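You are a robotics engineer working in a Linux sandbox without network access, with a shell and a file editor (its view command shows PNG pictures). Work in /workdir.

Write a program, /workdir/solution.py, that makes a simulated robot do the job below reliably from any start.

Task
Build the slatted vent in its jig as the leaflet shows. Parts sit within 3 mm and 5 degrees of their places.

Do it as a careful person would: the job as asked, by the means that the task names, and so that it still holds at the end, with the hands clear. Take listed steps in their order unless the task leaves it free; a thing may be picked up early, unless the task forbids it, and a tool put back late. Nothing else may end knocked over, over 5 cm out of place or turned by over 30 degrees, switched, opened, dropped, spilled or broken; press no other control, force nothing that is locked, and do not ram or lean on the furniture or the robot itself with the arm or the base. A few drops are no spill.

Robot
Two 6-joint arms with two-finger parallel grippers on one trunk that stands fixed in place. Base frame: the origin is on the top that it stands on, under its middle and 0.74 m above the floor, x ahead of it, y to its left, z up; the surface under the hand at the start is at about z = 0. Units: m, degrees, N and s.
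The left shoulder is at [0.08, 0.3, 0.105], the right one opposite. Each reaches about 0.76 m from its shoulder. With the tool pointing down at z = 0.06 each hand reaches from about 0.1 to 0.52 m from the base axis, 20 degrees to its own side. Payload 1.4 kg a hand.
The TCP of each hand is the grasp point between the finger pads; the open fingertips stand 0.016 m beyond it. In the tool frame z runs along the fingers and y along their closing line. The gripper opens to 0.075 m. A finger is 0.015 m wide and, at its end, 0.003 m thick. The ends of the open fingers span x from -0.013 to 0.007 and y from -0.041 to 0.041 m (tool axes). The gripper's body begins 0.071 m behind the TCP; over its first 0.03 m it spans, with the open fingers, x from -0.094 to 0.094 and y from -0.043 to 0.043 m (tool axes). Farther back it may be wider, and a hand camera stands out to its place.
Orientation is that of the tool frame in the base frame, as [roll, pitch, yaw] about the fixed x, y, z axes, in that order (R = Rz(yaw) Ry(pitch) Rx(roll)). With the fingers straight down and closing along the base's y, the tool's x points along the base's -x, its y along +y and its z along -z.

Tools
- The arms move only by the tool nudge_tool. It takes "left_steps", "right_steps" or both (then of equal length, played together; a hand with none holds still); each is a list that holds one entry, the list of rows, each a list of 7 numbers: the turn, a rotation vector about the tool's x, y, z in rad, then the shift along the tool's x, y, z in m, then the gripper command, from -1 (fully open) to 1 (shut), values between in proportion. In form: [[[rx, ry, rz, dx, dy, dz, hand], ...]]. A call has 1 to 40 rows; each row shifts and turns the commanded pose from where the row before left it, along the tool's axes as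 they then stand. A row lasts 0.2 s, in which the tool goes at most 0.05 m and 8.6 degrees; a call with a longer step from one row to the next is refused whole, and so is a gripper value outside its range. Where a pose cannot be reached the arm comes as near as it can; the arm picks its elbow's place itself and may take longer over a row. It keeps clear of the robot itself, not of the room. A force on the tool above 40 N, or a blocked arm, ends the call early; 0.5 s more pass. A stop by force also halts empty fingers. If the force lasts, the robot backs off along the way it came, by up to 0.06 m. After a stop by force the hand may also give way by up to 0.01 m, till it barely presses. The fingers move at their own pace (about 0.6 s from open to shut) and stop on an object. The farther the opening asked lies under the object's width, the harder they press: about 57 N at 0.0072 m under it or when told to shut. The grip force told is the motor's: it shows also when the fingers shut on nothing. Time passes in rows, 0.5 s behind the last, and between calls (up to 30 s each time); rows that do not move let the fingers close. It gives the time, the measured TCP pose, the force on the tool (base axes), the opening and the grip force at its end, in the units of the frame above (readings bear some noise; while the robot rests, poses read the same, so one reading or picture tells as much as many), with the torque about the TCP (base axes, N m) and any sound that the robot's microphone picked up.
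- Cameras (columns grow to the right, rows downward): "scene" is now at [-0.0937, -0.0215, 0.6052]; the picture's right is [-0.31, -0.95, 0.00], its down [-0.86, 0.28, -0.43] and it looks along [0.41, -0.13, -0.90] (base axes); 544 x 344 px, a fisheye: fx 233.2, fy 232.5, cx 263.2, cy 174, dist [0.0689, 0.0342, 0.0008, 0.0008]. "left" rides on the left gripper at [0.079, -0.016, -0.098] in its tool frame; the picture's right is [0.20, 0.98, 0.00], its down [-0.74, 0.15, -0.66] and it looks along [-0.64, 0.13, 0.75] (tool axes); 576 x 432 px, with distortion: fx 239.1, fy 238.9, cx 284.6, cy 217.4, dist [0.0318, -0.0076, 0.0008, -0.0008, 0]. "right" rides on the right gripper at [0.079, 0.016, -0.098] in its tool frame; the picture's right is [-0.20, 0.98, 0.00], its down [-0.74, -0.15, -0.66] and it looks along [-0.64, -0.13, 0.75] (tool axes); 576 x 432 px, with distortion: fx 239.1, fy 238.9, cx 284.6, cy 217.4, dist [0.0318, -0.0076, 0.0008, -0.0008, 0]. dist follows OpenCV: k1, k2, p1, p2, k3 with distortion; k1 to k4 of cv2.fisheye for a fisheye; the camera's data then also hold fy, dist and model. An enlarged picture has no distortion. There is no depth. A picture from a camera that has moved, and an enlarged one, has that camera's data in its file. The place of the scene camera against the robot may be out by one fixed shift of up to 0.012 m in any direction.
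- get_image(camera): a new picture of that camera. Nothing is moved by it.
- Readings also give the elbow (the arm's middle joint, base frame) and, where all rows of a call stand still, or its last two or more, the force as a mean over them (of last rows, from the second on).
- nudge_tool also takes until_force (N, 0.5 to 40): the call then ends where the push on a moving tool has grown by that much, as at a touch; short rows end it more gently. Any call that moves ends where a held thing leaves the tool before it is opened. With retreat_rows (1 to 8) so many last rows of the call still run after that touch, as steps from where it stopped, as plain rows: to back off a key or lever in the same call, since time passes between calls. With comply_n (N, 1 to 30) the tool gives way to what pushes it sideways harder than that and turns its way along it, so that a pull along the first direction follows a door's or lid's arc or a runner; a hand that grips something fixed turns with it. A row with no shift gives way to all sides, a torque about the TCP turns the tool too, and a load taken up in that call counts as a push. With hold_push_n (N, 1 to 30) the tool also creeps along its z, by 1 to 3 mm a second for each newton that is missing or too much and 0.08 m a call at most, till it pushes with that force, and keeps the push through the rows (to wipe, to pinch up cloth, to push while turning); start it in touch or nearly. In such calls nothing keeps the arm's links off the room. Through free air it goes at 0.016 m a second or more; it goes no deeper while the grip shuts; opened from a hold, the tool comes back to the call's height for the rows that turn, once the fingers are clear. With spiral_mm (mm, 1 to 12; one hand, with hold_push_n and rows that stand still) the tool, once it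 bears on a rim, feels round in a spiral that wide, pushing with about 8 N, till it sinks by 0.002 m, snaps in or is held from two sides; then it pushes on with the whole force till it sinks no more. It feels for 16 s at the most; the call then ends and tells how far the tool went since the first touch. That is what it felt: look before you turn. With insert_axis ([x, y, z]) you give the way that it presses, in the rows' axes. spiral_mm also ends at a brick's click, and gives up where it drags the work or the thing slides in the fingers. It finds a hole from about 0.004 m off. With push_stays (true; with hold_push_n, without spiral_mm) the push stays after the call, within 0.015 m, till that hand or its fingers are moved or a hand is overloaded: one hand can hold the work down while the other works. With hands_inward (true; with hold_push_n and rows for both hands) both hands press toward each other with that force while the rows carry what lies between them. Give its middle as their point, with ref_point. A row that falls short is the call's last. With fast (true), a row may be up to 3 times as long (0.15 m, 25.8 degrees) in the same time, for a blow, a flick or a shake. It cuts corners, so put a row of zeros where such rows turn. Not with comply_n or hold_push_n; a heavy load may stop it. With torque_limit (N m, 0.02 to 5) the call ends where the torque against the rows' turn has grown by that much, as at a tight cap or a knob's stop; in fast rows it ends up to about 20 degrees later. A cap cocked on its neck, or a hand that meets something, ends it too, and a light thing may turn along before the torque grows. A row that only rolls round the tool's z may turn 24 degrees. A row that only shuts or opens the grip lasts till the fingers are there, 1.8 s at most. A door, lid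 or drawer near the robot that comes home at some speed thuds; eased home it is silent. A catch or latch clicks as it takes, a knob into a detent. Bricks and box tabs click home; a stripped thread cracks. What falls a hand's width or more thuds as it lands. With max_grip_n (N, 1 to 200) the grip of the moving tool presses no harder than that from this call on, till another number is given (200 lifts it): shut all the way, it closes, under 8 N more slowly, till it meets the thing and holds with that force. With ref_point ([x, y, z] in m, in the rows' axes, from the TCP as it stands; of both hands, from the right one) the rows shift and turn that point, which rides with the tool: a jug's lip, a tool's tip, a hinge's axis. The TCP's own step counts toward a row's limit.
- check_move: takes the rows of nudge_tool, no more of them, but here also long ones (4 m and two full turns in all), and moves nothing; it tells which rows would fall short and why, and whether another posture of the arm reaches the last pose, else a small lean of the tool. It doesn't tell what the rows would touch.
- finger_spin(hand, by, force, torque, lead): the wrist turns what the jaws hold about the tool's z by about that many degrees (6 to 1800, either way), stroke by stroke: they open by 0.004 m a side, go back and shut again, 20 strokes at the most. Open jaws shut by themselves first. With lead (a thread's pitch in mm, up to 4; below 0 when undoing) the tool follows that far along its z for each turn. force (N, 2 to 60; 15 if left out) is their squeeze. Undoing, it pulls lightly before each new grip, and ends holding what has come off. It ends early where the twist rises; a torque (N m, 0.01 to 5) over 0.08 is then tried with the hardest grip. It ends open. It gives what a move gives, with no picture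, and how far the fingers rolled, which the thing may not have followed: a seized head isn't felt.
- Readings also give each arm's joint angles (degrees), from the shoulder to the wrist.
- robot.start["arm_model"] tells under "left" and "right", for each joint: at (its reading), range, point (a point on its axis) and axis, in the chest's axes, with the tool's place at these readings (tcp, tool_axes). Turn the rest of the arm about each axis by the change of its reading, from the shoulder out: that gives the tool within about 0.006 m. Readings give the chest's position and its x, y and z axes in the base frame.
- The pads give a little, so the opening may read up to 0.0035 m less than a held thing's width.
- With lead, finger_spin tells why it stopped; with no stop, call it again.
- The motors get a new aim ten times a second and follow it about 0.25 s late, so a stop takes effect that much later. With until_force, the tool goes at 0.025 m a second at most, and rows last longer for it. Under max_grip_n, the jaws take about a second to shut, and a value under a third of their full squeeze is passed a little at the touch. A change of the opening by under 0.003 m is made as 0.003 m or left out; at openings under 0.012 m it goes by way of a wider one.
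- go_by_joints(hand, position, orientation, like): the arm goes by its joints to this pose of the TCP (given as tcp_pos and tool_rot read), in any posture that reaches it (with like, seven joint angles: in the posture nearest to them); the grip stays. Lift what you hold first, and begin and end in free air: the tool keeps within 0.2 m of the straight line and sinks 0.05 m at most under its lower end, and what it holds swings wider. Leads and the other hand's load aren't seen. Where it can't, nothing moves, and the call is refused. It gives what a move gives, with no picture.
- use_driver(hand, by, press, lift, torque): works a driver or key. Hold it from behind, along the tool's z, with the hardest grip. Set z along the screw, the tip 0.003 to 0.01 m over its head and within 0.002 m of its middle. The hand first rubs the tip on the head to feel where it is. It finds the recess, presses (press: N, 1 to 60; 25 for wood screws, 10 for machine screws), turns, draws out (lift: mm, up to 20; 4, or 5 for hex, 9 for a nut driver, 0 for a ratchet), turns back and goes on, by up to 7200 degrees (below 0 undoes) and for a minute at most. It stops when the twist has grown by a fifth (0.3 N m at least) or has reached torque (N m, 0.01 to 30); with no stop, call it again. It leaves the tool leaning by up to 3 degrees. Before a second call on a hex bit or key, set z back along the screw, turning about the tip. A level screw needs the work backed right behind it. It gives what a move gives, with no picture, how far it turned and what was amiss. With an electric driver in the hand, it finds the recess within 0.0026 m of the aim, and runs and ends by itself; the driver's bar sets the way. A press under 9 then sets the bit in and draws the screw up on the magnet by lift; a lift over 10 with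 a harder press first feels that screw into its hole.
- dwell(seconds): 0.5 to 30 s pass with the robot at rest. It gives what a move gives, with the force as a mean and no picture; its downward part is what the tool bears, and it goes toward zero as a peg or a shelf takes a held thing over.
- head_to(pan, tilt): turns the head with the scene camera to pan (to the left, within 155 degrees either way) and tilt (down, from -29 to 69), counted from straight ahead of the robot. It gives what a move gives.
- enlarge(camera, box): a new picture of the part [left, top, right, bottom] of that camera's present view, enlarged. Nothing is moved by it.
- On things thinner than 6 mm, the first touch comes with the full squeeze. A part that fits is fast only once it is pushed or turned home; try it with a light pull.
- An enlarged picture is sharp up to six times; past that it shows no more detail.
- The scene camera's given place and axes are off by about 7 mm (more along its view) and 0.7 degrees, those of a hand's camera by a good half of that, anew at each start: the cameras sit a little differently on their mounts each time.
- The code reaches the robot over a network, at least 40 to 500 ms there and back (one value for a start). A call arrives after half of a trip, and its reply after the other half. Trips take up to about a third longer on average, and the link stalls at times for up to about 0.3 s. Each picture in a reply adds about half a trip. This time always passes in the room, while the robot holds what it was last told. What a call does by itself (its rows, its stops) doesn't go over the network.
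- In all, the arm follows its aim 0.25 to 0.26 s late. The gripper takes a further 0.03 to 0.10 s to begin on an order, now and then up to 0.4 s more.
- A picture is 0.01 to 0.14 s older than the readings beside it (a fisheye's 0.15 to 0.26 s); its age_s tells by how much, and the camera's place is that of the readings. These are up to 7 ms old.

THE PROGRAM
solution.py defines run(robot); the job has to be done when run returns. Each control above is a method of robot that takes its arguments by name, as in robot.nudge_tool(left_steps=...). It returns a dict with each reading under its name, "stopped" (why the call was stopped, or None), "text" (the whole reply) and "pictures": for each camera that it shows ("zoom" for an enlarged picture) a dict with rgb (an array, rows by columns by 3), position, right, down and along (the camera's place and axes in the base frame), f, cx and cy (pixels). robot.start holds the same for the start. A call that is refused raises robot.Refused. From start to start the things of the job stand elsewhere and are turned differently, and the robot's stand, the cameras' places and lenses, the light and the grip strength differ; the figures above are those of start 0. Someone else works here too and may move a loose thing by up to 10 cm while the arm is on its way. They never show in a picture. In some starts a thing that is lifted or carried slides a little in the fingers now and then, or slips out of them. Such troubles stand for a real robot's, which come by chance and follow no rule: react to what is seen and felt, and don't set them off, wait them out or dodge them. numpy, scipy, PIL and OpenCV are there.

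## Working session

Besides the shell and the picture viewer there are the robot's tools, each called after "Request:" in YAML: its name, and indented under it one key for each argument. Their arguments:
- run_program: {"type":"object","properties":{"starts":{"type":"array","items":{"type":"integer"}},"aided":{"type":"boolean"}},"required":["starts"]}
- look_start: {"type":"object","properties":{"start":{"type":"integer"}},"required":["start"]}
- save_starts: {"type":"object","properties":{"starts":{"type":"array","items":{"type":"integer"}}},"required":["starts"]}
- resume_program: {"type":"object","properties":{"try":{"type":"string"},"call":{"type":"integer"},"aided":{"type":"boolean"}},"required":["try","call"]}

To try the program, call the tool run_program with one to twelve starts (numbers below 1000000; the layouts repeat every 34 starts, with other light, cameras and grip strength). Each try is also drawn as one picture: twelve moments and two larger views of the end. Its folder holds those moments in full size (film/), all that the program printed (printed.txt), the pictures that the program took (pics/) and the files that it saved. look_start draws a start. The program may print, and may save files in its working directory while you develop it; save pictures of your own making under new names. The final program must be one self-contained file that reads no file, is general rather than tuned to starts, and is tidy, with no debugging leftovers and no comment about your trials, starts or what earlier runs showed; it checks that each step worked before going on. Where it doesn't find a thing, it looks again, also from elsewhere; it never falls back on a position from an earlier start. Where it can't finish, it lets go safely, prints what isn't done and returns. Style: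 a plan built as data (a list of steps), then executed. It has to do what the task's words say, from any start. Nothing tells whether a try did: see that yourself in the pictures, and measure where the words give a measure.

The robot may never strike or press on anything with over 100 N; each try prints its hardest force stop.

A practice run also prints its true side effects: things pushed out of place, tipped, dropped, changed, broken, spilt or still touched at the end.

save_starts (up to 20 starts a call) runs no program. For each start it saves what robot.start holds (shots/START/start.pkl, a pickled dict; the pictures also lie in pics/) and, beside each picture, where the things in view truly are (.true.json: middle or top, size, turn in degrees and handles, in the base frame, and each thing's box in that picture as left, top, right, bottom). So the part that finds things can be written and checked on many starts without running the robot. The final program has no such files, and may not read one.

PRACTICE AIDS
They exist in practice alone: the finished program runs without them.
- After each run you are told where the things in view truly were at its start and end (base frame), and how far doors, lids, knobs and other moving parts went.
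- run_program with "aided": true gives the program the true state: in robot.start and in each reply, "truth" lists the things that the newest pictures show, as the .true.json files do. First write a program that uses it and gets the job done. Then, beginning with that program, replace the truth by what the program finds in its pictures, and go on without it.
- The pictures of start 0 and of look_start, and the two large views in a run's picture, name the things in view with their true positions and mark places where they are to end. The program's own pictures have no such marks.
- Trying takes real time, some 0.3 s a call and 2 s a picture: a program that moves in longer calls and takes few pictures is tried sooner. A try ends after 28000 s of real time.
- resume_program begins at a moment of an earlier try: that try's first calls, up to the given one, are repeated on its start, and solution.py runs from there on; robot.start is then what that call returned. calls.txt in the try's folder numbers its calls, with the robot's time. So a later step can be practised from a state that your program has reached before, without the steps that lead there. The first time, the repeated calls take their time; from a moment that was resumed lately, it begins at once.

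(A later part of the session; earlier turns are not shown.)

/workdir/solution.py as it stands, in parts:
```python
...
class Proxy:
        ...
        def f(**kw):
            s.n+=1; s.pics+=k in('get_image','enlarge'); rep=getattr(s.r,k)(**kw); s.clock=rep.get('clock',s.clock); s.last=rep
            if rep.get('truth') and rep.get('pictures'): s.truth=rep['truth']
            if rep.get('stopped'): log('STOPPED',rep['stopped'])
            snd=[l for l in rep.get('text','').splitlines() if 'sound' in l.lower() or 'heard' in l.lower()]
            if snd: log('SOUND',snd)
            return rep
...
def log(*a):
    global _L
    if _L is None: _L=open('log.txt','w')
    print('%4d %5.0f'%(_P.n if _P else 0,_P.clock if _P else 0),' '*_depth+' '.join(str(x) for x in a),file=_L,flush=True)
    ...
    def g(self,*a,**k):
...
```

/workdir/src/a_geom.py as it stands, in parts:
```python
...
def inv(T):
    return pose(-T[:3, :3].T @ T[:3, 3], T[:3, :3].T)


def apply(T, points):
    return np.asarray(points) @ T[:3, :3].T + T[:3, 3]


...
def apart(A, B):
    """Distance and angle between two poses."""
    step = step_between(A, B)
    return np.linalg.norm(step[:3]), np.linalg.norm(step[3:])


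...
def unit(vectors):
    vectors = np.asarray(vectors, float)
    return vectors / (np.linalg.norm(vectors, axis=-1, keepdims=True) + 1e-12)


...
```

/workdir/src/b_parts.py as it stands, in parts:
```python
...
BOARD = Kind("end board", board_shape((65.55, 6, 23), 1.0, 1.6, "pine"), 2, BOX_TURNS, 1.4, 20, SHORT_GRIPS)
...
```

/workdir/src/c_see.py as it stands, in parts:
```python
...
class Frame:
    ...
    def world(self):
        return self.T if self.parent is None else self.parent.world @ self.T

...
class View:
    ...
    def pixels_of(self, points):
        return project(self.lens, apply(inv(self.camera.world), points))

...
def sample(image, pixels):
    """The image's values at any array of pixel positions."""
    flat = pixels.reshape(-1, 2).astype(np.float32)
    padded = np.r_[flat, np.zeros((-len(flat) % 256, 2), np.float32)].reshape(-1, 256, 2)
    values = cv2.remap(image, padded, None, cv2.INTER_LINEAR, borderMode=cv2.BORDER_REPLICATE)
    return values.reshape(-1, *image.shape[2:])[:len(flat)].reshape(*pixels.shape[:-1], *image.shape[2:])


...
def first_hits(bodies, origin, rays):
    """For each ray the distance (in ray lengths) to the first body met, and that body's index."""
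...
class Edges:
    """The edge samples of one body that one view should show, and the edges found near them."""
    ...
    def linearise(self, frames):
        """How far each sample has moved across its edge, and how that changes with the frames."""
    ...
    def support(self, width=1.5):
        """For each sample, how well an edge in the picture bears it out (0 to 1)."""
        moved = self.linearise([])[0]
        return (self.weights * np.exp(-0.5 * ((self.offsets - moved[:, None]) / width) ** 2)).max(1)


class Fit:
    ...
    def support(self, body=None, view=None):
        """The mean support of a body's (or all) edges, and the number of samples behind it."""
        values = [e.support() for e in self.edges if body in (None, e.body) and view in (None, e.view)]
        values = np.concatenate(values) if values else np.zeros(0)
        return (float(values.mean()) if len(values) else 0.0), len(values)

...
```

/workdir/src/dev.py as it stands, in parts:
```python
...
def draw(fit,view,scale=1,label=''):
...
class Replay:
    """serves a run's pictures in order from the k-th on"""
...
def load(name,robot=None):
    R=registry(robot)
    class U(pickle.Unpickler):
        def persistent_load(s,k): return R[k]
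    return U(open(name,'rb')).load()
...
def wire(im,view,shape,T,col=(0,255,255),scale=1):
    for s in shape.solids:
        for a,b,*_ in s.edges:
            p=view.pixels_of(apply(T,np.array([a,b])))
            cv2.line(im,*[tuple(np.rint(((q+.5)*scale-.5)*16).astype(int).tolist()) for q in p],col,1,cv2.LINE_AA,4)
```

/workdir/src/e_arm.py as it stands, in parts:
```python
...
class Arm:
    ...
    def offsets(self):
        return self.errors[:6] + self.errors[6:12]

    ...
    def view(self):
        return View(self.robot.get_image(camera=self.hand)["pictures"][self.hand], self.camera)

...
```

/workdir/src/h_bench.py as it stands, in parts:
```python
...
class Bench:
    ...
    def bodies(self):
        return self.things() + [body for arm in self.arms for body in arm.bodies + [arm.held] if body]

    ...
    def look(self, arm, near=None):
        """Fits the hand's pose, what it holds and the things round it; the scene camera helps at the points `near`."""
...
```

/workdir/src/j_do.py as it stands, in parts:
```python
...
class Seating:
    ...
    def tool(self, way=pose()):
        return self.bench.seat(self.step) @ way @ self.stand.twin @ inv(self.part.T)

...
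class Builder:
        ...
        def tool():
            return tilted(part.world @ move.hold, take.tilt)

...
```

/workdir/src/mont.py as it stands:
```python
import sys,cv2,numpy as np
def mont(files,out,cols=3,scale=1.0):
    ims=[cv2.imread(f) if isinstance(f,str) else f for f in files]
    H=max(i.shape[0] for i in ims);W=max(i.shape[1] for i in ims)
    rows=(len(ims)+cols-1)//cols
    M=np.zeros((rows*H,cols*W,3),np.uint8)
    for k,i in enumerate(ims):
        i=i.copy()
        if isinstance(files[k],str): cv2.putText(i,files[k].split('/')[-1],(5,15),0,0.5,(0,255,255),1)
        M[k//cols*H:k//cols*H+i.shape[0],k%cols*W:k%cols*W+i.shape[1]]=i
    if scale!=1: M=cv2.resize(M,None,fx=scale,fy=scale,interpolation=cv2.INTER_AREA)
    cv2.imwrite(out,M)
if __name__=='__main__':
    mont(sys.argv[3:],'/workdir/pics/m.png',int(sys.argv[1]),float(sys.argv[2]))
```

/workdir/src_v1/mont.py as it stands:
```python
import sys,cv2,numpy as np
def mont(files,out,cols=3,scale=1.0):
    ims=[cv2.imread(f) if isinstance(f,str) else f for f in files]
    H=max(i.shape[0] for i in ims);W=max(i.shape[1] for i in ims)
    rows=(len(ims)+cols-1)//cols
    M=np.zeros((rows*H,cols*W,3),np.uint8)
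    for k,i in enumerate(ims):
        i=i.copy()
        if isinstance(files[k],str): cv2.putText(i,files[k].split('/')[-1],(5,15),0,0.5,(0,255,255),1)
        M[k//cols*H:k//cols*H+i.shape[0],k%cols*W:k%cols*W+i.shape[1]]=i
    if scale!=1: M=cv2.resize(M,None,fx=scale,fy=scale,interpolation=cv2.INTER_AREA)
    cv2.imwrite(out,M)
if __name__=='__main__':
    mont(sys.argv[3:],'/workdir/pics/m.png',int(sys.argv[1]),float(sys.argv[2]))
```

View /workdir/pics/m.png

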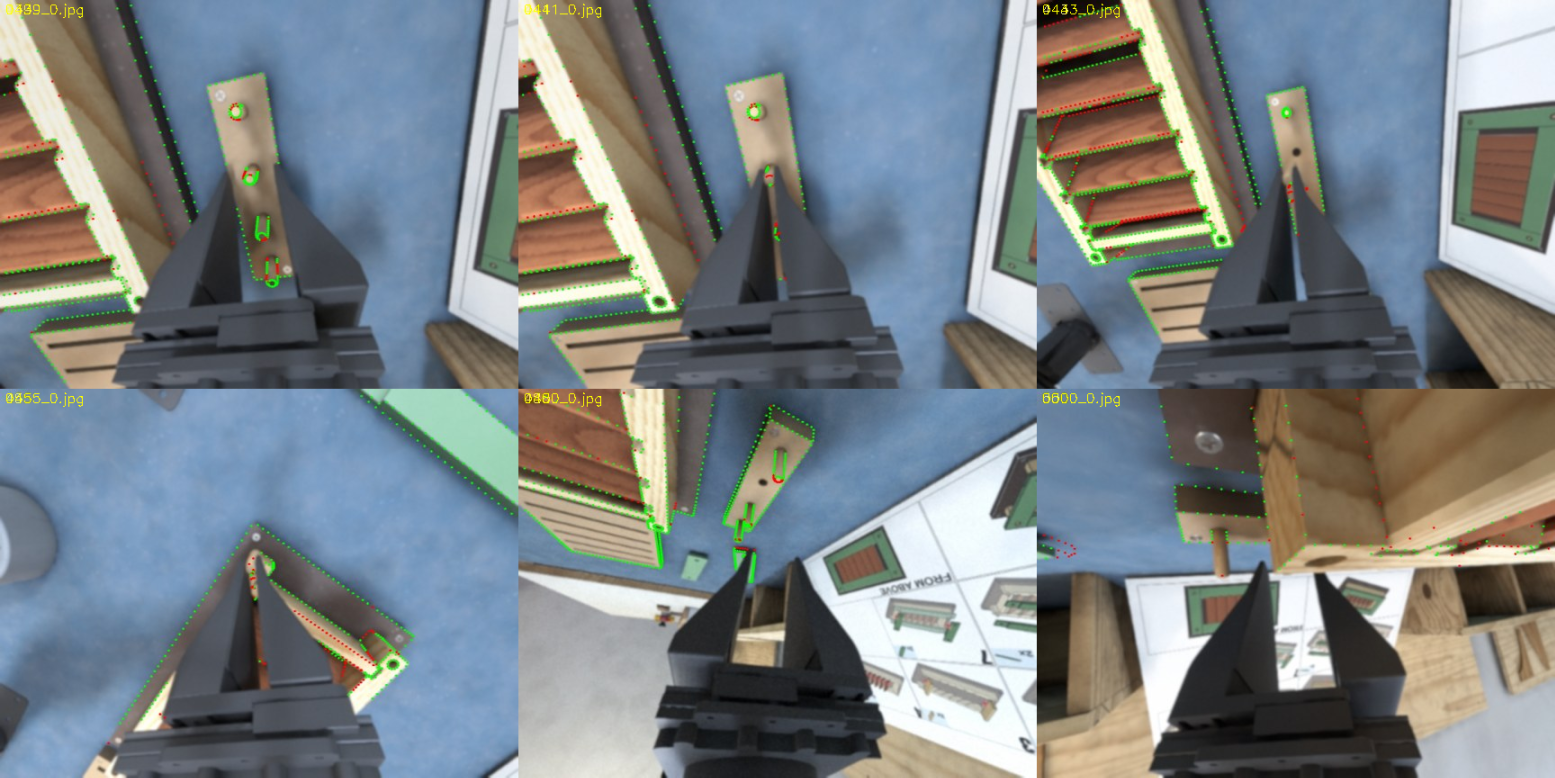

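```bash
cd /workdir && ./lg2 018_start12 "STEP left end board" 75; echo; ./lg2 018_start15 "STEP right end board" 60
```

```text
117 ==== STEP left end board real 245s
117 PICK end board right at [472. -13. 23.] cost 1.5 lean 30 off 0 tilt 0 open 32 short 0 
118 go r 
119 r part 0.65/133 [2.2 -1.2 -78.4|0.52 -0.65 -0.05] est-true [-0.5 -0.4 -0. ] y-4.0 t0
120 go r 
121 r part 0.66/156 [-0.4 5.6 -31.4|3.24 1.76 0.07] est-true [-0.2 0.8 -0. ] y-4.0 t0
123 r part 0.66/154 [-3.4 5.0 -31.6|3.38 2.03 -0.03] est-true [-0.2 0.8 -0. ] y-4.0 t0
124 lower 31.4 mm, short 2.2  F[-2. -2. 0.]
125 r part 0.61/144 [0.4 -0.1 -1.5|0.37 -0.17 0.02] est-true [-0.2 0.8 -0. ] y-4.0 t0
126 opening 0.0 -> 11.0 F[-2. -0. 3.]
127 r held 0.63/90 [0.6 -0.1 -1.6|-0.02 0.20 0.01] est-true [-0.2 1.2 -0.5] y-4.0 t0
128 follow  F[-2. -1. -2.]
129 r held 0.64/92 [0.8 -0.2 -1.9|-0.03 0.19 0.10] est-true [-0.5 1.1 -1.5] y-4.0 t0
129 INSERT
130 go r 
131 r held 0.40/84 [1.0 -0.2 -2.4|0.68 -0.14 0.27] seat [-0.7 -3.7 75.4|-1.55 0.84 0.85] est-true [0.4 -0. -0.6] y-89.0 t2
131 ENTER
132 go r 
135 SLID [-6.5 0.3 -1.0|-0.63 2.44 -0.19]
135 r held 0.39/151 [-5.6 0.1 -3.3|-0.06 2.25 0.13] seat [-5.5 1.5 52.3|0.71 1.86 -0.12] est-true [-5.2 0.2 -1.7] y-90.0 t1
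138 SLID [4.8 0.1 5.1|0.05 -5.70 0.26]
138 r held 0.37/129 [-0.3 0.2 1.4|0.04 -3.60 0.57] seat [5.3 1.7 59.3|0.17 -5.95 0.28] est-true [-0.5 0.6 3.3] y-90.0 t3
141 r held 0.37/151 [-0.1 0.4 1.3|0.19 -3.73 0.83] seat [1.8 -0.7 55.0|1.95 -1.99 0.10] est-true [0.1 0.2 3. ] y-90.0 t3
144 r held 0.37/156 [-0.1 0.3 1.0|0.21 -3.58 0.85] seat [-0.9 0.8 54.2|2.44 -1.11 0.20] est-true [0.3 0.6 2.2] y-90.0 t3
147 r held 0.39/156 [0.2 0.4 0.8|0.26 -3.54 0.94] seat [-1.1 -1.3 53.6|2.22 -0.75 0.05] est-true [0.2 0.6 2.6] y-90.0 t3
150 r held 0.38/156 [0.2 0.3 0.6|0.20 -3.48 0.93] seat [1.1 -0.1 54.1|2.31 -1.32 -0.03] est-true [0.4 0.8 2.1] y-90.0 t3
151 lower 15.1 mm, short -0.1  F[-1. -2. -0.]
153 r held 0.42/145 [-0.4 0.4 0.1|-0.18 -2.72 0.91] seat [0.4 -0.2 38.5|0.15 0.67 0.18] est-true [-0.6 0.3 1.5] y-90.0 t3
153 PUSH_HOME
154 follow  F[-1. 1. 2.]
156 r held 0.45/92 [-0.9 0.5 0.2|-0.55 -2.48 0.97] seat [0.3 0.2 3.3|-0.59 -0.47 0.32] est-true [-0.9 0.9 1.3] y-90.0 t2
157 follow  F[-0. 3. 4.]
159 r held 0.45/88 [-0.9 0.4 0.1|-0.60 -2.44 1.04] seat [0.2 0.3 3.1|-0.40 -0.63 0.42] est-true [-1.3 0.9 2.1] y-90.0 t2
161 follow  F[1. 2. -1.]
162 follow  F[0. 2. 4.]
164 r held 0.46/86 [-2.3 0.5 0.5|-0.81 -2.34 1.13] seat [-2.3 0.4 3.2|-0.44 -0.90 0.50] est-true [-3. 0.9 2.2] y-91.0 t1
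165 follow  F[-1. 2. 5.]
166 wiggle 0.7 F[-2. 2. 5.]
168 r held 0.46/87 [-3.3 0.5 0.8|-0.90 -2.14 1.15] seat [-2.4 0.4 3.2|-0.41 -0.83 0.49] est-true [-4.1 0.9 2.2] y-90.0 t1
170 follow  F[0. -0. -0.]
171 follow  F[0. 2. 6.]
173 r held 0.46/84 [-2.3 0.6 0.7|-0.88 -2.26 1.13] seat [-2.0 0.5 2.8|-0.50 -1.16 0.50] est-true [-3.8 0.9 2.8] y-90.0 t1
174 follow  F[-3. 2. 7.]
175 wiggle 0.7 F[-3. 2. 5.]
177 r held 0.47/88 [-2.5 0.5 0.7|-0.84 -2.37 1.07] seat [-1.8 0.5 2.8|-0.31 -1.18 0.47] est-true [-3.5 0.8 2.8] y-90.0 t1
179 follow  F[2. 2. -0.]
180 follow  F[-3. -0. 5.]
182 r held 0.48/86 [-2.4 0.5 0.4|-0.75 -2.67 1.10] seat [-1.6 0.4 2.5|-0.18 -1.51 0.45] est-true [-3.2 0.8 2.5] y-90.0 t1
183 follow  F[-3. -2. 6.]
184 wiggle 0.7 F[-2. 2. 6.]
186 r held 0.48/84 [-2.0 0.5 0.4|-0.75 -2.91 1.09] seat [-1.3 0.4 2.3|-0.12 -1.57 0.55] est-true [-3. 0.8 2.3] y-90.0 t1
186 BACK_OUT
187 follow  F[-0. 0. -0.]
187 ENTER
188 go r 
191 r held 0.38/154 [-0.4 0.4 1.2|-0.15 -3.48 0.84] seat [0.9 -0.6 51.4|1.22 -0.89 -0.50] est-true [-1.1 0.8 2.4] y-91.0 t2
194 r held 0.38/154 [-0.1 0.4 1.2|-0.04 -4.26 0.92] seat [1.5 0.5 51.7|1.44 -1.66 -0.08] est-true [-1.5 0.9 2.7] y-91.0 t2
197 r held 0.39/156 [0.0 0.4 1.3|-0.13 -4.42 0.95] seat [0.2 0.4 51.2|1.49 -1.11 0.30] est-true [-0.9 0.8 2.2] y-90.0 t3
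200 r held 0.39/157 [-0.1 0.4 1.4|-0.12 -4.42 0.91] seat [0.4 0.6 51.4|1.76 -1.04 -0.23] est-true [-0.7 1. 2.4] y-91.0 t3
203 r held 0.38/154 [-0.1 0.4 1.5|-0.20 -4.51 0.96] seat [0.9 -0.8 51.3|1.50 -0.89 0.19] est-true [-1.2 0.6 3.3] y-91.0 t3
206 r held 0.39/156 [-0.2 0.4 1.5|-0.12 -4.48 0.92] seat [-0.6 -0.2 51.3|1.61 -0.77 -0.02] est-true [-0.7 0.2 3.3] y-91.0 t3
207 lower 12.2 mm, short 5.0  F[-0. -3. 2.]

127 ==== STEP right end board real 250s
127 PICK end board left at [487. 105. 23.] cost 2.0 lean -20 off 0 tilt 0 open 32 short 0 
128 go l 
129 l part 0.80/170 [-4.7 0.7 -79.5|1.90 -0.18 -0.35] est-true [0.3 1. -0. ] y-7.0 t0
130 go l 
131 l part 0.70/166 [-0.5 7.8 -34.5|4.35 -0.34 0.01] est-true [0. 0.7 -0. ] y-7.0 t0
132 lower 34.8 mm, short -0.5  F[-2. 0. 1.]
133 l part 0.72/166 [-1.2 0.2 -0.1|-0.05 0.19 -0.06] est-true [0.4 0.8 0. ] y-7.0 t0
134 opening 0.0 -> 11.2 F[-3. 1. 2.]
135 l held 0.69/96 [-1.2 0.3 0.1|-0.24 0.10 0.06] est-true [0.6 0.6 0.3] y-7.0 t0
136 follow  F[6. -0. 1.]
137 l held 0.69/97 [-1.2 0.2 -0.1|-0.45 -0.02 -0.00] est-true [-0.2 0.1 -0.1] y-7.0 t1
137 INSERT
139 go l 
140 l held 0.51/97 [-2.3 -0.2 -1.6|0.29 -0.34 0.05] seat [-4.5 -1.5 71.1|-0.24 1.25 -0.26] est-true [1.3 -0.2 2.1] y90.0 t3
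140 ENTER
141 go l 
144 l held 0.51/99 [-2.7 -0.2 -1.5|0.64 -0.76 0.08] seat [-1.1 -2.0 52.4|-1.38 0.45 -0.09] est-true [1.4 0.1 2.4] y90.0 t1
147 l held 0.53/97 [-1.2 -0.0 -2.6|0.42 0.28 0.21] seat [-0.9 -0.7 52.6|-0.68 -1.31 0.01] est-true [-0.3 -0.7 0.6] y90.0 t1
150 l held 0.53/97 [-1.8 -0.1 -2.3|0.42 -0.10 0.14] seat [-0.1 1.0 51.3|-0.55 -0.03 -0.06] est-true [0.4 -0.1 1.3] y90.0 t1
153 l held 0.52/97 [-1.7 -0.0 -2.4|0.25 -0.20 0.06] seat [-0.2 0.2 51.5|-0.61 -0.04 0.01] est-true [0.4 -0.9 1.5] y90.0 t1
154 lower 12.4 mm, short -2.3  F[-1. 3. -1.]
156 l held 0.48/94 [-2.0 -0.1 -2.2|0.24 -0.12 0.11] seat [0.8 -0.0 37.7|0.71 0.35 0.10] est-true [1.1 -0.1 0.7] y90.0 t2
156 PUSH_HOME
157 follow  F[-0. -2. 2.]
159 l held 0.46/85 [-1.5 -0.1 -1.9|0.78 0.33 0.23] seat [1.4 0.2 2.7|-0.45 -1.31 0.27] est-true [-0. 0.1 1.7] y90.0 t1
160 follow  F[-1. -1. 2.]
162 l held 0.47/85 [-0.9 -0.2 -0.7|1.18 0.55 0.40] seat [0.7 0.2 4.1|-0.55 -1.40 0.36] est-true [-0.4 -0.1 3.1] y90.0 t1
164 follow  F[-0. 0. -0.]
165 follow  F[0. -2. 3.]
167 l held 0.46/84 [-0.7 -0.3 -0.0|1.46 1.16 0.34] seat [0.5 0.3 4.7|-0.84 -2.01 0.23] est-true [-0.5 -0. 3.7] y90.0 t1
168 follow  F[-4. 4. 2.]
169 wiggle 0.7 F[-2. 4. 2.]
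171 l held 0.47/87 [-0.7 -0.4 0.2|1.73 1.95 0.19] seat [0.4 0.5 5.2|-0.71 -2.37 0.06] est-true [-0.5 0. 4.2] y90.0 t1
173 follow  F[1. -3. 1.]
174 follow  F[-2. 3. 1.]
176 l held 0.49/87 [-0.8 -0.3 0.5|1.92 2.61 0.29] seat [0.3 0.4 5.5|-0.54 -2.75 0.22] est-true [-0.5 -0.1 4.5] y90.0 t2
177 follow  F[-4. 7. 1.]
178 wiggle 0.7 F[-3. 4. 3.]
180 l held 0.47/86 [-0.5 -0.2 0.5|2.05 3.46 0.30] seat [-0.0 0.4 5.4|-0.38 -3.01 0.19] est-true [-0.6 0.7 3.4] y90.0 t2
182 follow  F[1. -3. 2.]
183 follow  F[-2. 3. 3.]
185 l held 0.49/85 [-0.6 -0.2 0.5|2.08 4.26 0.42] seat [-0.1 0.4 5.8|-0.32 -3.33 0.44] est-true [-0.5 -0.3 3.8] y90.0 t2
186 follow  F[-4. 5. 4.]
187 wiggle 0.7 F[-4. 5. 3.]
189 l held 0.49/85 [-0.8 -0.2 0.5|2.08 5.07 0.46] seat [-0.0 0.4 5.9|-0.38 -3.15 0.38] est-true [-0.4 0.6 3.9] y90.0 t3
189 BACK_OUT
190 follow  F[-3. 8. -6.]
190 ENTER
191 go l 
194 l held 0.42/99 [-1.3 -0.3 1.4|1.91 4.74 0.32] seat [-4.2 -3.1 40.5|-0.31 1.37 0.33] est-true [-0.2 0.4 5.5] y90.0 t6
197 l held 0.43/99 [-1.1 -0.5 2.2|1.95 4.29 0.27] seat [-1.8 -2.7 43.1|-0.04 1.02 0.11] est-true [-0.2 -0.1 6.1] y90.0 t6
200 l held 0.42/100 [-1.0 -0.6 2.9|2.08 3.92 0.19] seat [-0.5 -3.0 45.9|0.01 0.45 0.03] est-true [-0.7 -0.6 7.9] y90.0 t5
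```

```bash
cd /workdir && python3 src/mont.py 3 0.9 runs/018_start12/ov/{0138_0,0156_0,0156_1}.jpg runs/018_start15/ov/{0144_0,0171_0,0171_1}.jpg
```

```text
(no output)
```

View /workdir/pics/m.png

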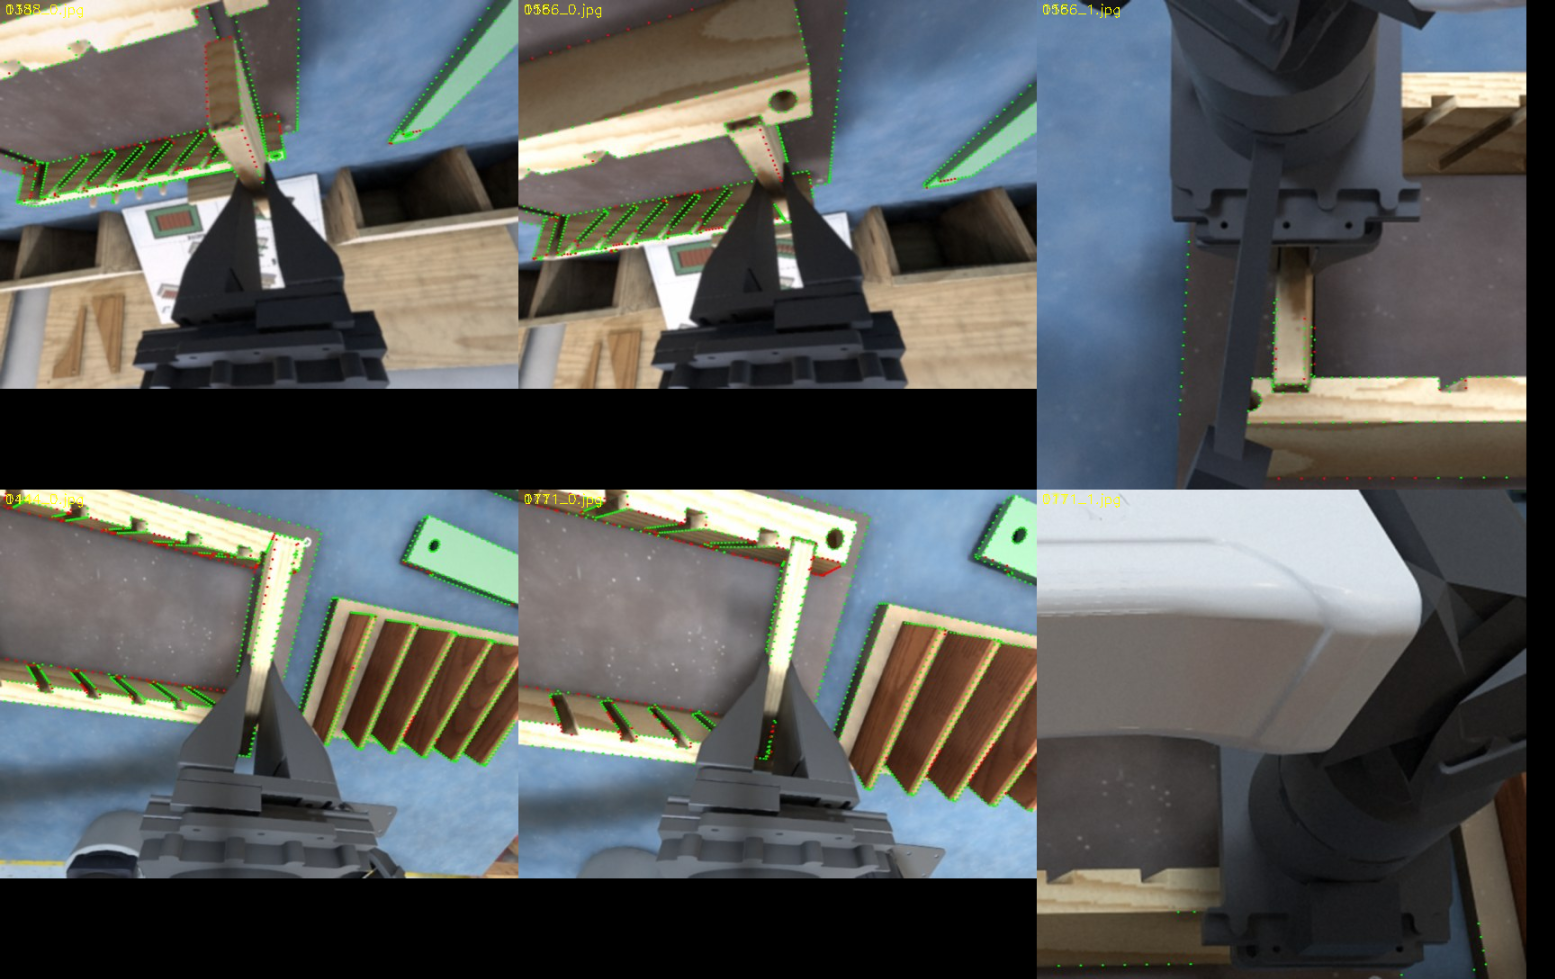

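```bash
cd /workdir && cat > /tmp/h1.py <<'EOF'
exec(open('/workdir/src/dev.py').read())
def look_at(run,call):
    rp=Replay(run); b,arm,a,k,st=load(f'/workdir/runs/{run}/lk/{call:04d}.pkl',rp); rp.k=k
    return b,arm,a,st
if __name__=='__main__':
    ims=[]
    for run,call,box_ in (('018_start12',155,(190,90,330,230)),('018_start12',137,(190,30,370,210)),('018_start15',170,(220,40,400,220))):
        b,arm,a,st=look_at(run,call); fit=b.look(arm,*a)
        s=500/(box_[2]-box_[0]); im=draw(fit,fit.views[0],s); l,t,r,bt=[int(v*s) for v in box_]; ims.append(im[t:t+500,l:l+500])
    cv2.imwrite('/workdir/pics/m.png',np.hstack(ims))
EOF
ls runs/018_start12/lk | head -70 | tr '\n' ' '; python3 /tmp/h1.py; cat runs/018_start12/lk/0156.json | head -c 900
```

```text
0025.json 0025.pkl 0027.json 0027.pkl 0029.json 0029.pkl 0031.json 0031.pkl 0033.json 0033.pkl 0035.json 0035.pkl 0037.json 0037.pkl 0039.json 0039.pkl 0042.pkl 0043.json 0045.pkl 0046.json 0048.pkl 0049.json 0051.pkl 0052.json 0054.pkl 0055.json 0057.pkl 0058.json 0061.pkl 0062.json 0065.pkl 0066.json 0069.pkl 0070.json 0072.pkl 0073.json 0077.pkl 0078.json 0082.json 0082.pkl 0084.json 0084.pkl 0086.json 0086.pkl 0088.json 0088.pkl 0090.json 0090.pkl 0092.json 0092.pkl 0094.json 0094.pkl 0096.json 0096.pkl 0098.json 0098.pkl 0101.pkl 0102.json 0104.pkl 0105.json 0108.pkl 0109.json 0111.pkl 0112.json 0116.pkl 0117.json 0119.json 0119.pkl 0121.json 0121.pkl [{"name": "near jamb", "centre": [0.243, -0.1, 0.035], "size": [0.29, 0.018, 0.046], "yaw": -90.0, "tilt": 0, "foot_top_z": [0.012, 0.058]}, {"name": "end board", "centre": [0.313, 0.022, 0.037], "size": [0.012, 0.131, 0.046], "yaw": -90.0, "tilt": 2, "foot_top_z": [0.012, 0.062]}, {"name": "long facing", "centre": [0.365, 0.223, 0.006], "size": [0.309, 0.036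, 0.012], "yaw": 1.0, "tilt": 0, "foot_top_z": [0.0, 0.012]}, {"name": "short facing", "centre": [0.3, -0.646, 0.006], "size": [0.036, 0.174, 0.012], "yaw": -140.0, "tilt": 0, "foot_top_z": [0.0, 0.012]}, {"name": "far jamb", "centre": [0.382, -0.1, 0.035], "size": [0.29, 0.018, 0.046], "yaw": -90.0, "tilt": 1, "foot_top_z": [0.012, 0.058]}, {"name": "end board", "centre": [0.521, -0.057, 0.023], "size": [0.012, 0.131, 0.046], "yaw": -1.0, "tilt": 0, "foot_top_z": [0.0, 0.046]}, {"name": "long facing", "centre": [0.288, 0.319, 0.006]
```

View /workdir/pics/m.png

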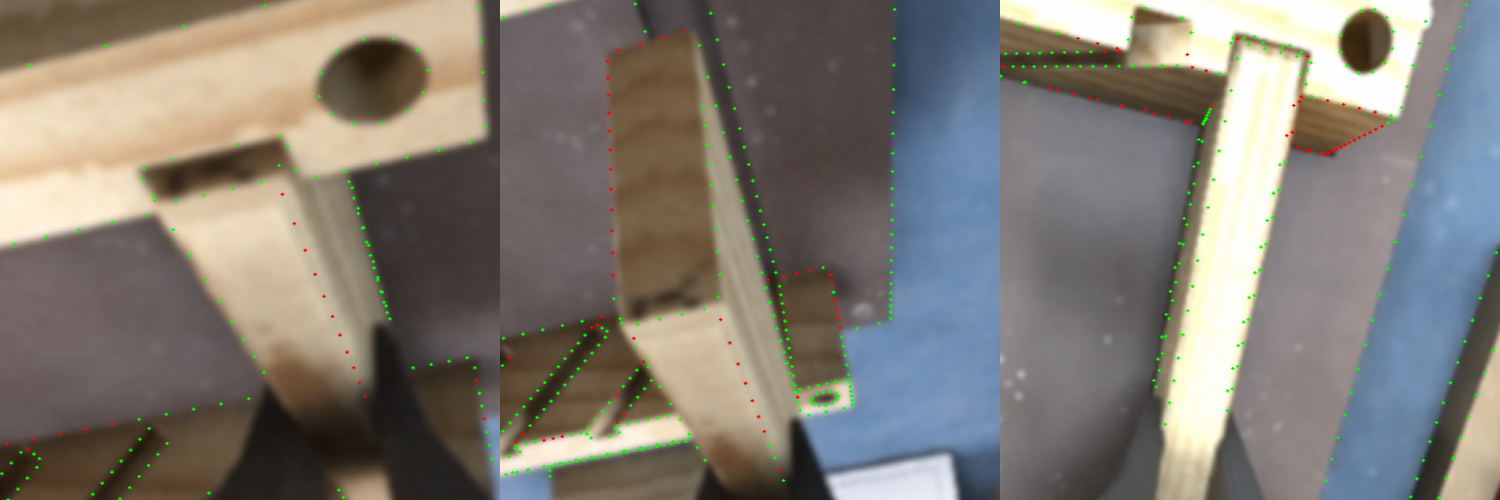

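```bash
cd /workdir && cat > /tmp/h2.py <<'EOF'
exec(open('/tmp/h1.py').read().split("if __name__")[0])
b,arm,a,st=look_at('018_start12',155); fit=b.look(arm,*a); view=fit.views[0]; body=arm.held; bodies=fit.bodies
shape,T,C=body.shape,body.world,view.camera.world
eye=apply(inv(T),C[:3,3]); print('eye',eye*1e3)
sight=unit(eye-shape.points); fa,fb=(sight*shape.side_a).sum(1),(sight*shape.side_b).sum(1)
m=(shape.points[:,2]>0.02)&(np.abs(shape.reach[:,0])>1e-4)&(np.abs(np.abs(shape.points[:,0])-0.04)<0.003)
rays=apply(T,shape.points[m])-C[:3,3]; h,w=first_hits(bodies,C[:3,3],rays)
for p,x,y,hh,ww in zip(shape.points[m],fa[m],fb[m],h,w): print(p*1e3,round(x,2),round(y,2),hh,bodies[ww].name if ww>=0 else None)
EOF
python3 /tmp/h2.py
```

```text
eye [-120.43   15.9    71.25]
[42.29 -6.   21.4 ] -0.13 0.05 1.1086481000046118 far jamb
[38.06 -6.   21.4 ] -0.13 0.05 1.1383350439916258 far jamb
[-38.06  -6.    21.4 ] -0.22 0.08 1.846932266041913 jig
[-42.29  -6.    21.4 ] -0.23 0.08 1.845603739684817 jig
[-42.29   6.    21.4 ] 0.11 0.37 1.0000000000001021 end board
[-38.06   6.    21.4 ] 0.1 0.36 1.0000000000001017 end board
[38.06  6.   21.4 ] 0.06 0.21 0.6051514878528271 finger
[42.29  6.   21.4 ] 0.06 0.2 0.5865944189614526 finger
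[41.65  5.   23.  ] 0.21 0.28 0.5858303839246739 finger
[37.48  5.   23.  ] 0.21 0.29 0.6040472515995068 finger
[-37.48   5.    23.  ] 0.36 0.5 1.00000000000003 end board
[-41.65   5.    23.  ] 0.37 0.52 1.0000000000000302 end board
[41.65 -5.   23.  ] 0.05 0.28 1.0000000000001328 end board
[37.48 -5.   23.  ] 0.05 0.29 1.0000000000001328 end board
[-37.48  -5.    23.  ] 0.08 0.49 1.0000000000001261 end board
[-41.65  -5.    23.  ] 0.08 0.51 1.0000000000001257 end board
```

```bash
cd /workdir && cat >> /tmp/h2.py <<'EOF'
e=Edges(view,body,bodies,5)
k=(e.points[:,1]<0)&(e.points[:,2]>0.02); print(e.count,k.sum()); print(e.points[k][:12]*1e3, e.pixels[k][:12])
C=view.camera.world
p=np.array([[-38.06,-6,21.4]])*1e-3; r=apply(T,p)-C[:3,3]
for d in (-2,-1,-.5,0,.5,1,2):
    r=apply(T,p+[0,d*1e-3,0])-C[:3,3]; h,w=first_hits(bodies,C[:3,3],r); print(d,h,bodies[w[0]].name,bodies[w[0]].exact)
EOF
python3 /tmp/h2.py | tail -32
```

```text
[-41.65  -5.    23.  ] 0.08 0.51 1.0000000000001257 end board
56 29
[[63.44 -6.   21.4 ]
 [59.21 -6.   21.4 ]
 [54.98 -6.   21.4 ]
 [50.75 -6.   21.4 ]
 [46.52 -6.   21.4 ]
 [42.29 -6.   21.4 ]
 [38.06 -6.   21.4 ]
 [33.83 -6.   21.4 ]
 [29.6  -6.   21.4 ]
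 [25.37 -6.   21.4 ]
 [21.15 -6.   21.4 ]
 [16.92 -6.   21.4 ]] [[295.74 244.79]
 [294.91 243.47]
 [294.04 242.1 ]
 [293.14 240.68]
 [292.19 239.19]
 [291.2  237.63]
 [290.17 236.  ]
 [289.09 234.29]
 [287.95 232.5 ]
 [286.76 230.63]
 [285.51 228.65]
 [284.19 226.57]]
-2 [1.85] jig True
-1 [1.85] jig True
-0.5 [1.85] jig True
0 [1.85] jig True
0.5 [0.97] end board True
1 [0.97] end board True
2 [0.97] end board True
```

```bash
cd /workdir && cat > /tmp/h3.py <<'EOF'
exec(open('/tmp/h1.py').read().split("if __name__")[0])
b,arm,a,st=look_at('018_start12',155); fit=b.look(arm,*a); view=fit.views[0]; body=arm.held
s=3.5; im=draw(fit,view,s); wire(im,view,body.shape,body.world,scale=s)
e=[e for e in fit.edges if e.body is body and e.view is view][0]
print(np.c_[e.points*1e3,e.pixels,e.support()][::2])
cv2.imwrite('/workdir/pics/m.png',im[250:900,600:1300])
EOF
python3 /tmp/h3.py
```

```text
[[-65.55  -6.    19.75 229.65 136.87   0.55]
 [ 59.21  -6.    21.4  294.92 243.48   0.49]
 [ 50.75  -6.    21.4  293.14 240.69   0.47]
 [ 42.29  -6.    21.4  291.21 237.65   0.42]
 [ 33.83  -6.    21.4  289.1  234.32   0.54]
 [ 25.37  -6.    21.4  286.77 230.66   0.58]
 [ 16.92  -6.    21.4  284.2  226.61   0.64]
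 [-33.83  -6.    21.4  260.47 189.32   0.57]
 [-42.29  -6.    21.4  254.2  179.47   0.63]
 [-50.75  -6.    21.4  246.77 167.81   0.55]
 [-59.21  -6.    21.4  237.84 153.79   0.46]
 [-65.55   6.    19.75 267.95 127.68   0.45]
 [-64.55   1.25  23.   254.43 142.31   0.43]
 [-64.55  -3.75  23.   238.48 146.02   0.42]
 [-65.05  -5.5   22.2  232.2  144.1    0.53]
 [ 29.6    6.   -21.4  296.86 174.01   0.67]
 [ 21.15   6.   -21.4  295.04 167.75   0.67]
 [ 12.69   6.   -21.4  293.05 160.87   0.67]
 [  4.23   6.   -21.4  290.84 153.27   0.66]
 [ -4.23   6.   -21.4  288.4  144.83   0.66]
 [-20.82   5.    23.   291.63 200.4    0.3 ]
 [-29.15   5.    23.   288.37 192.47   0.11]
 [-37.48   5.    23.   284.58 183.26   0.05]
 [-45.81   5.    23.   280.14 172.45   0.16]
 [-54.14   5.    23.   274.84 159.56   0.15]
 [-62.47   5.    23.   268.41 143.91   0.11]
 [ 64.55  -3.75  23.   299.01 246.6    0.67]]
```

View /workdir/pics/m.png

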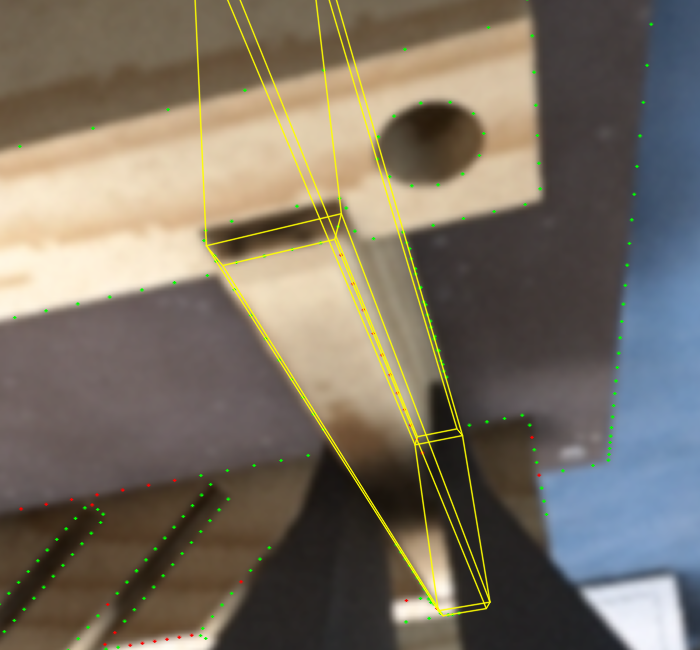

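```bash
cd /workdir && cat > /tmp/h4.py <<'EOF'
exec(open('/tmp/h1.py').read().split("if __name__")[0])
rows=[]
for run in ('018_start12','018_start15','018_start8','018_start13','018_start4','018_start1'):
    calls=sorted(int(f[-8:-4]) for f in glob.glob(f'/workdir/runs/{run}/lk/*.pkl'))
    R=[]
    for call in calls[2::len(calls)//14]:
        b,arm,a,st=look_at(run,call); fit=b.look(arm,*a); view=fit.views[0]
        for e in fit.edges:
            if e.view is not view or e.body is arm.held: continue
            moved=e.linearise([])[0]; g=e.offsets-moved[:,None]; k=np.argmax(e.weights*np.exp(-.5*(g/1.5)**2),1); i=np.arange(e.count)
            r=g[i,k]; w=e.weights[i,k]; c=e.pixels+e.normal*e.offsets[i,k][:,None]
            prof=sample(view.rgb,c[:,None]+np.arange(-4,5)[:,None]*e.normal[:,None])
            lo,hi=prof[:,:2].mean((1,2)),prof[:,-2:].mean((1,2)); s=np.sign(hi-lo)
            sat=prof.min(2).max(1)
            ok=(w>0.4)&(np.abs(r)<2.5)&e.is_outline
            R.append(np.c_[-r*s,np.maximum(lo,hi)/(np.minimum(lo,hi)+1),np.maximum(lo,hi)][ok])
    R=np.vstack(R); print(run,len(R))
    for a_,b_ in ((1.1,1.4),(1.4,2),(2,3),(3,9)):
        print('  ratio',a_,b_,' '.join('%5.2f(%4d)'%(R[m,0].mean() if m.any() else 0,m.sum()) for c,d in ((0,120),(120,180),(180,225),(225,256)) for m in [(R[:,1]>a_)&(R[:,1]<=b_)&(R[:,2]>c)&(R[:,2]<=d)]))
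EOF
time python3 /tmp/h4.py
```

```text
018_start12 4098
  ratio 1.1 1.4  0.01( 308)  0.09( 784)  0.15( 286)  0.07(  41)
  ratio 1.4 2  0.03( 473)  0.09( 440)  0.06( 271)  0.15( 114)
  ratio 2 3  0.04( 140) -0.03( 301) -0.02( 203)  0.06( 200)
  ratio 3 9 -0.32(  38) -0.07(  50) -0.08(  78)  0.18(  45)
018_start15 6688
  ratio 1.1 1.4 -0.06( 308)  0.16( 927)  0.04( 635) -0.01(  42)
  ratio 1.4 2  0.02( 304) -0.06( 720)  0.01( 678) -0.01( 379)
  ratio 2 3  0.11( 188)  0.03( 531)  0.03( 515)  0.01( 173)
  ratio 3 9  0.04(  13)  0.20( 250) -0.04( 302)  0.22(  74)
018_start8 5718
  ratio 1.1 1.4 -0.03( 651) -0.01( 638) -0.06( 112) -0.45(  20)
  ratio 1.4 2 -0.07( 813)  0.02( 722)  0.19( 369) -0.01( 168)
  ratio 2 3 -0.03( 428) -0.08( 402) -0.26( 149) -0.40(  88)
  ratio 3 9  0.10( 289) -0.16( 106) -0.10( 114) -0.12(  43)
018_start13 6296
  ratio 1.1 1.4 -0.06( 695)  0.04( 644) -0.02( 159) -0.42(  20)
  ratio 1.4 2  0.01( 863)  0.07( 616)  0.09( 402)  0.18(  99)
  ratio 2 3  0.03( 435) -0.03( 457) -0.03( 344) -0.18(  75)
  ratio 3 9  0.22( 322)  0.20( 293)  0.06( 211)  0.04(  49)
018_start4 5407
  ratio 1.1 1.4 -0.04( 729) -0.05( 793) -0.12( 136) -0.03(  17)
  ratio 1.4 2 -0.03( 675)  0.02( 787)  0.11( 210) -0.08(  32)
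  ratio 2 3  0.06( 390) -0.01( 327)  0.03( 189) -0.03(  33)
  ratio 3 9  0.08( 211)  0.15( 144)  0.07( 150) -0.01(  25)
018_start1 5707
  ratio 1.1 1.4 -0.03( 481)  0.03( 734)  0.08( 319) -0.45(  63)
  ratio 1.4 2 -0.04( 541)  0.01( 722)  0.02( 324)  0.14( 295)
  ratio 2 3  0.04( 264) -0.05( 394) -0.18( 170) -0.13( 248)
  ratio 3 9  0.31( 149)  0.20( 170)  0.16( 121)  0.07(  94)
real	0m53.517s
user	1m30.847s
sys	0m0.145s
```

```bash
cd /workdir && cat > /tmp/h5.py <<'EOF'
exec(open('/tmp/h1.py').read().split("if __name__")[0])
ims=[]
for run,call in (('018_start12',125),('018_start15',133),('018_start8',None),('018_start13',None)):
    if call is None:
        L=open(f'/workdir/runs/{run}/log.txt').read().split('STEP left end board')[1].split('opening 0.0')[0].strip().splitlines()[-2]; call=int(L.split()[0])
    b,arm,a,st=look_at(run,call); fit=b.look(arm,*a); view=fit.views[0]
    body=min([p for p in b.loose if p.kind is BOARD],key=lambda p:apart(p.world,arm.tool.T)[0])
    eye=apply(inv(body.world),view.camera.world[:3,3]); print(eye*1e3)
    c=view.pixels_of(apply(body.world,np.array([[np.sign(eye[0])*0.06,0,0.02]])))[0]
    s=6; im=cv2.resize(np.clip(view.rgb,0,255).astype(np.uint8)[:,:,::-1],None,fx=s,fy=s,interpolation=cv2.INTER_CUBIC); im2=im.copy(); wire(im2,view,body.shape,body.world,scale=s,col=(0,0,255))
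    l,t=int(c[0]*s-190),max(0,int(c[1]*s-250)); ims.append(np.vstack([im[t:t+450,l:l+380],im2[t:t+450,l:l+380]]))
cv2.imwrite('/workdir/pics/m.png',np.hstack(ims))
EOF
python3 /tmp/h5.py
```

```text
[-124.74   15.5    67.73]
[-34.64 -18.18 142.42]
[-73.35 -17.13 110.03]
[-74.75 -16.53 117.75]
```

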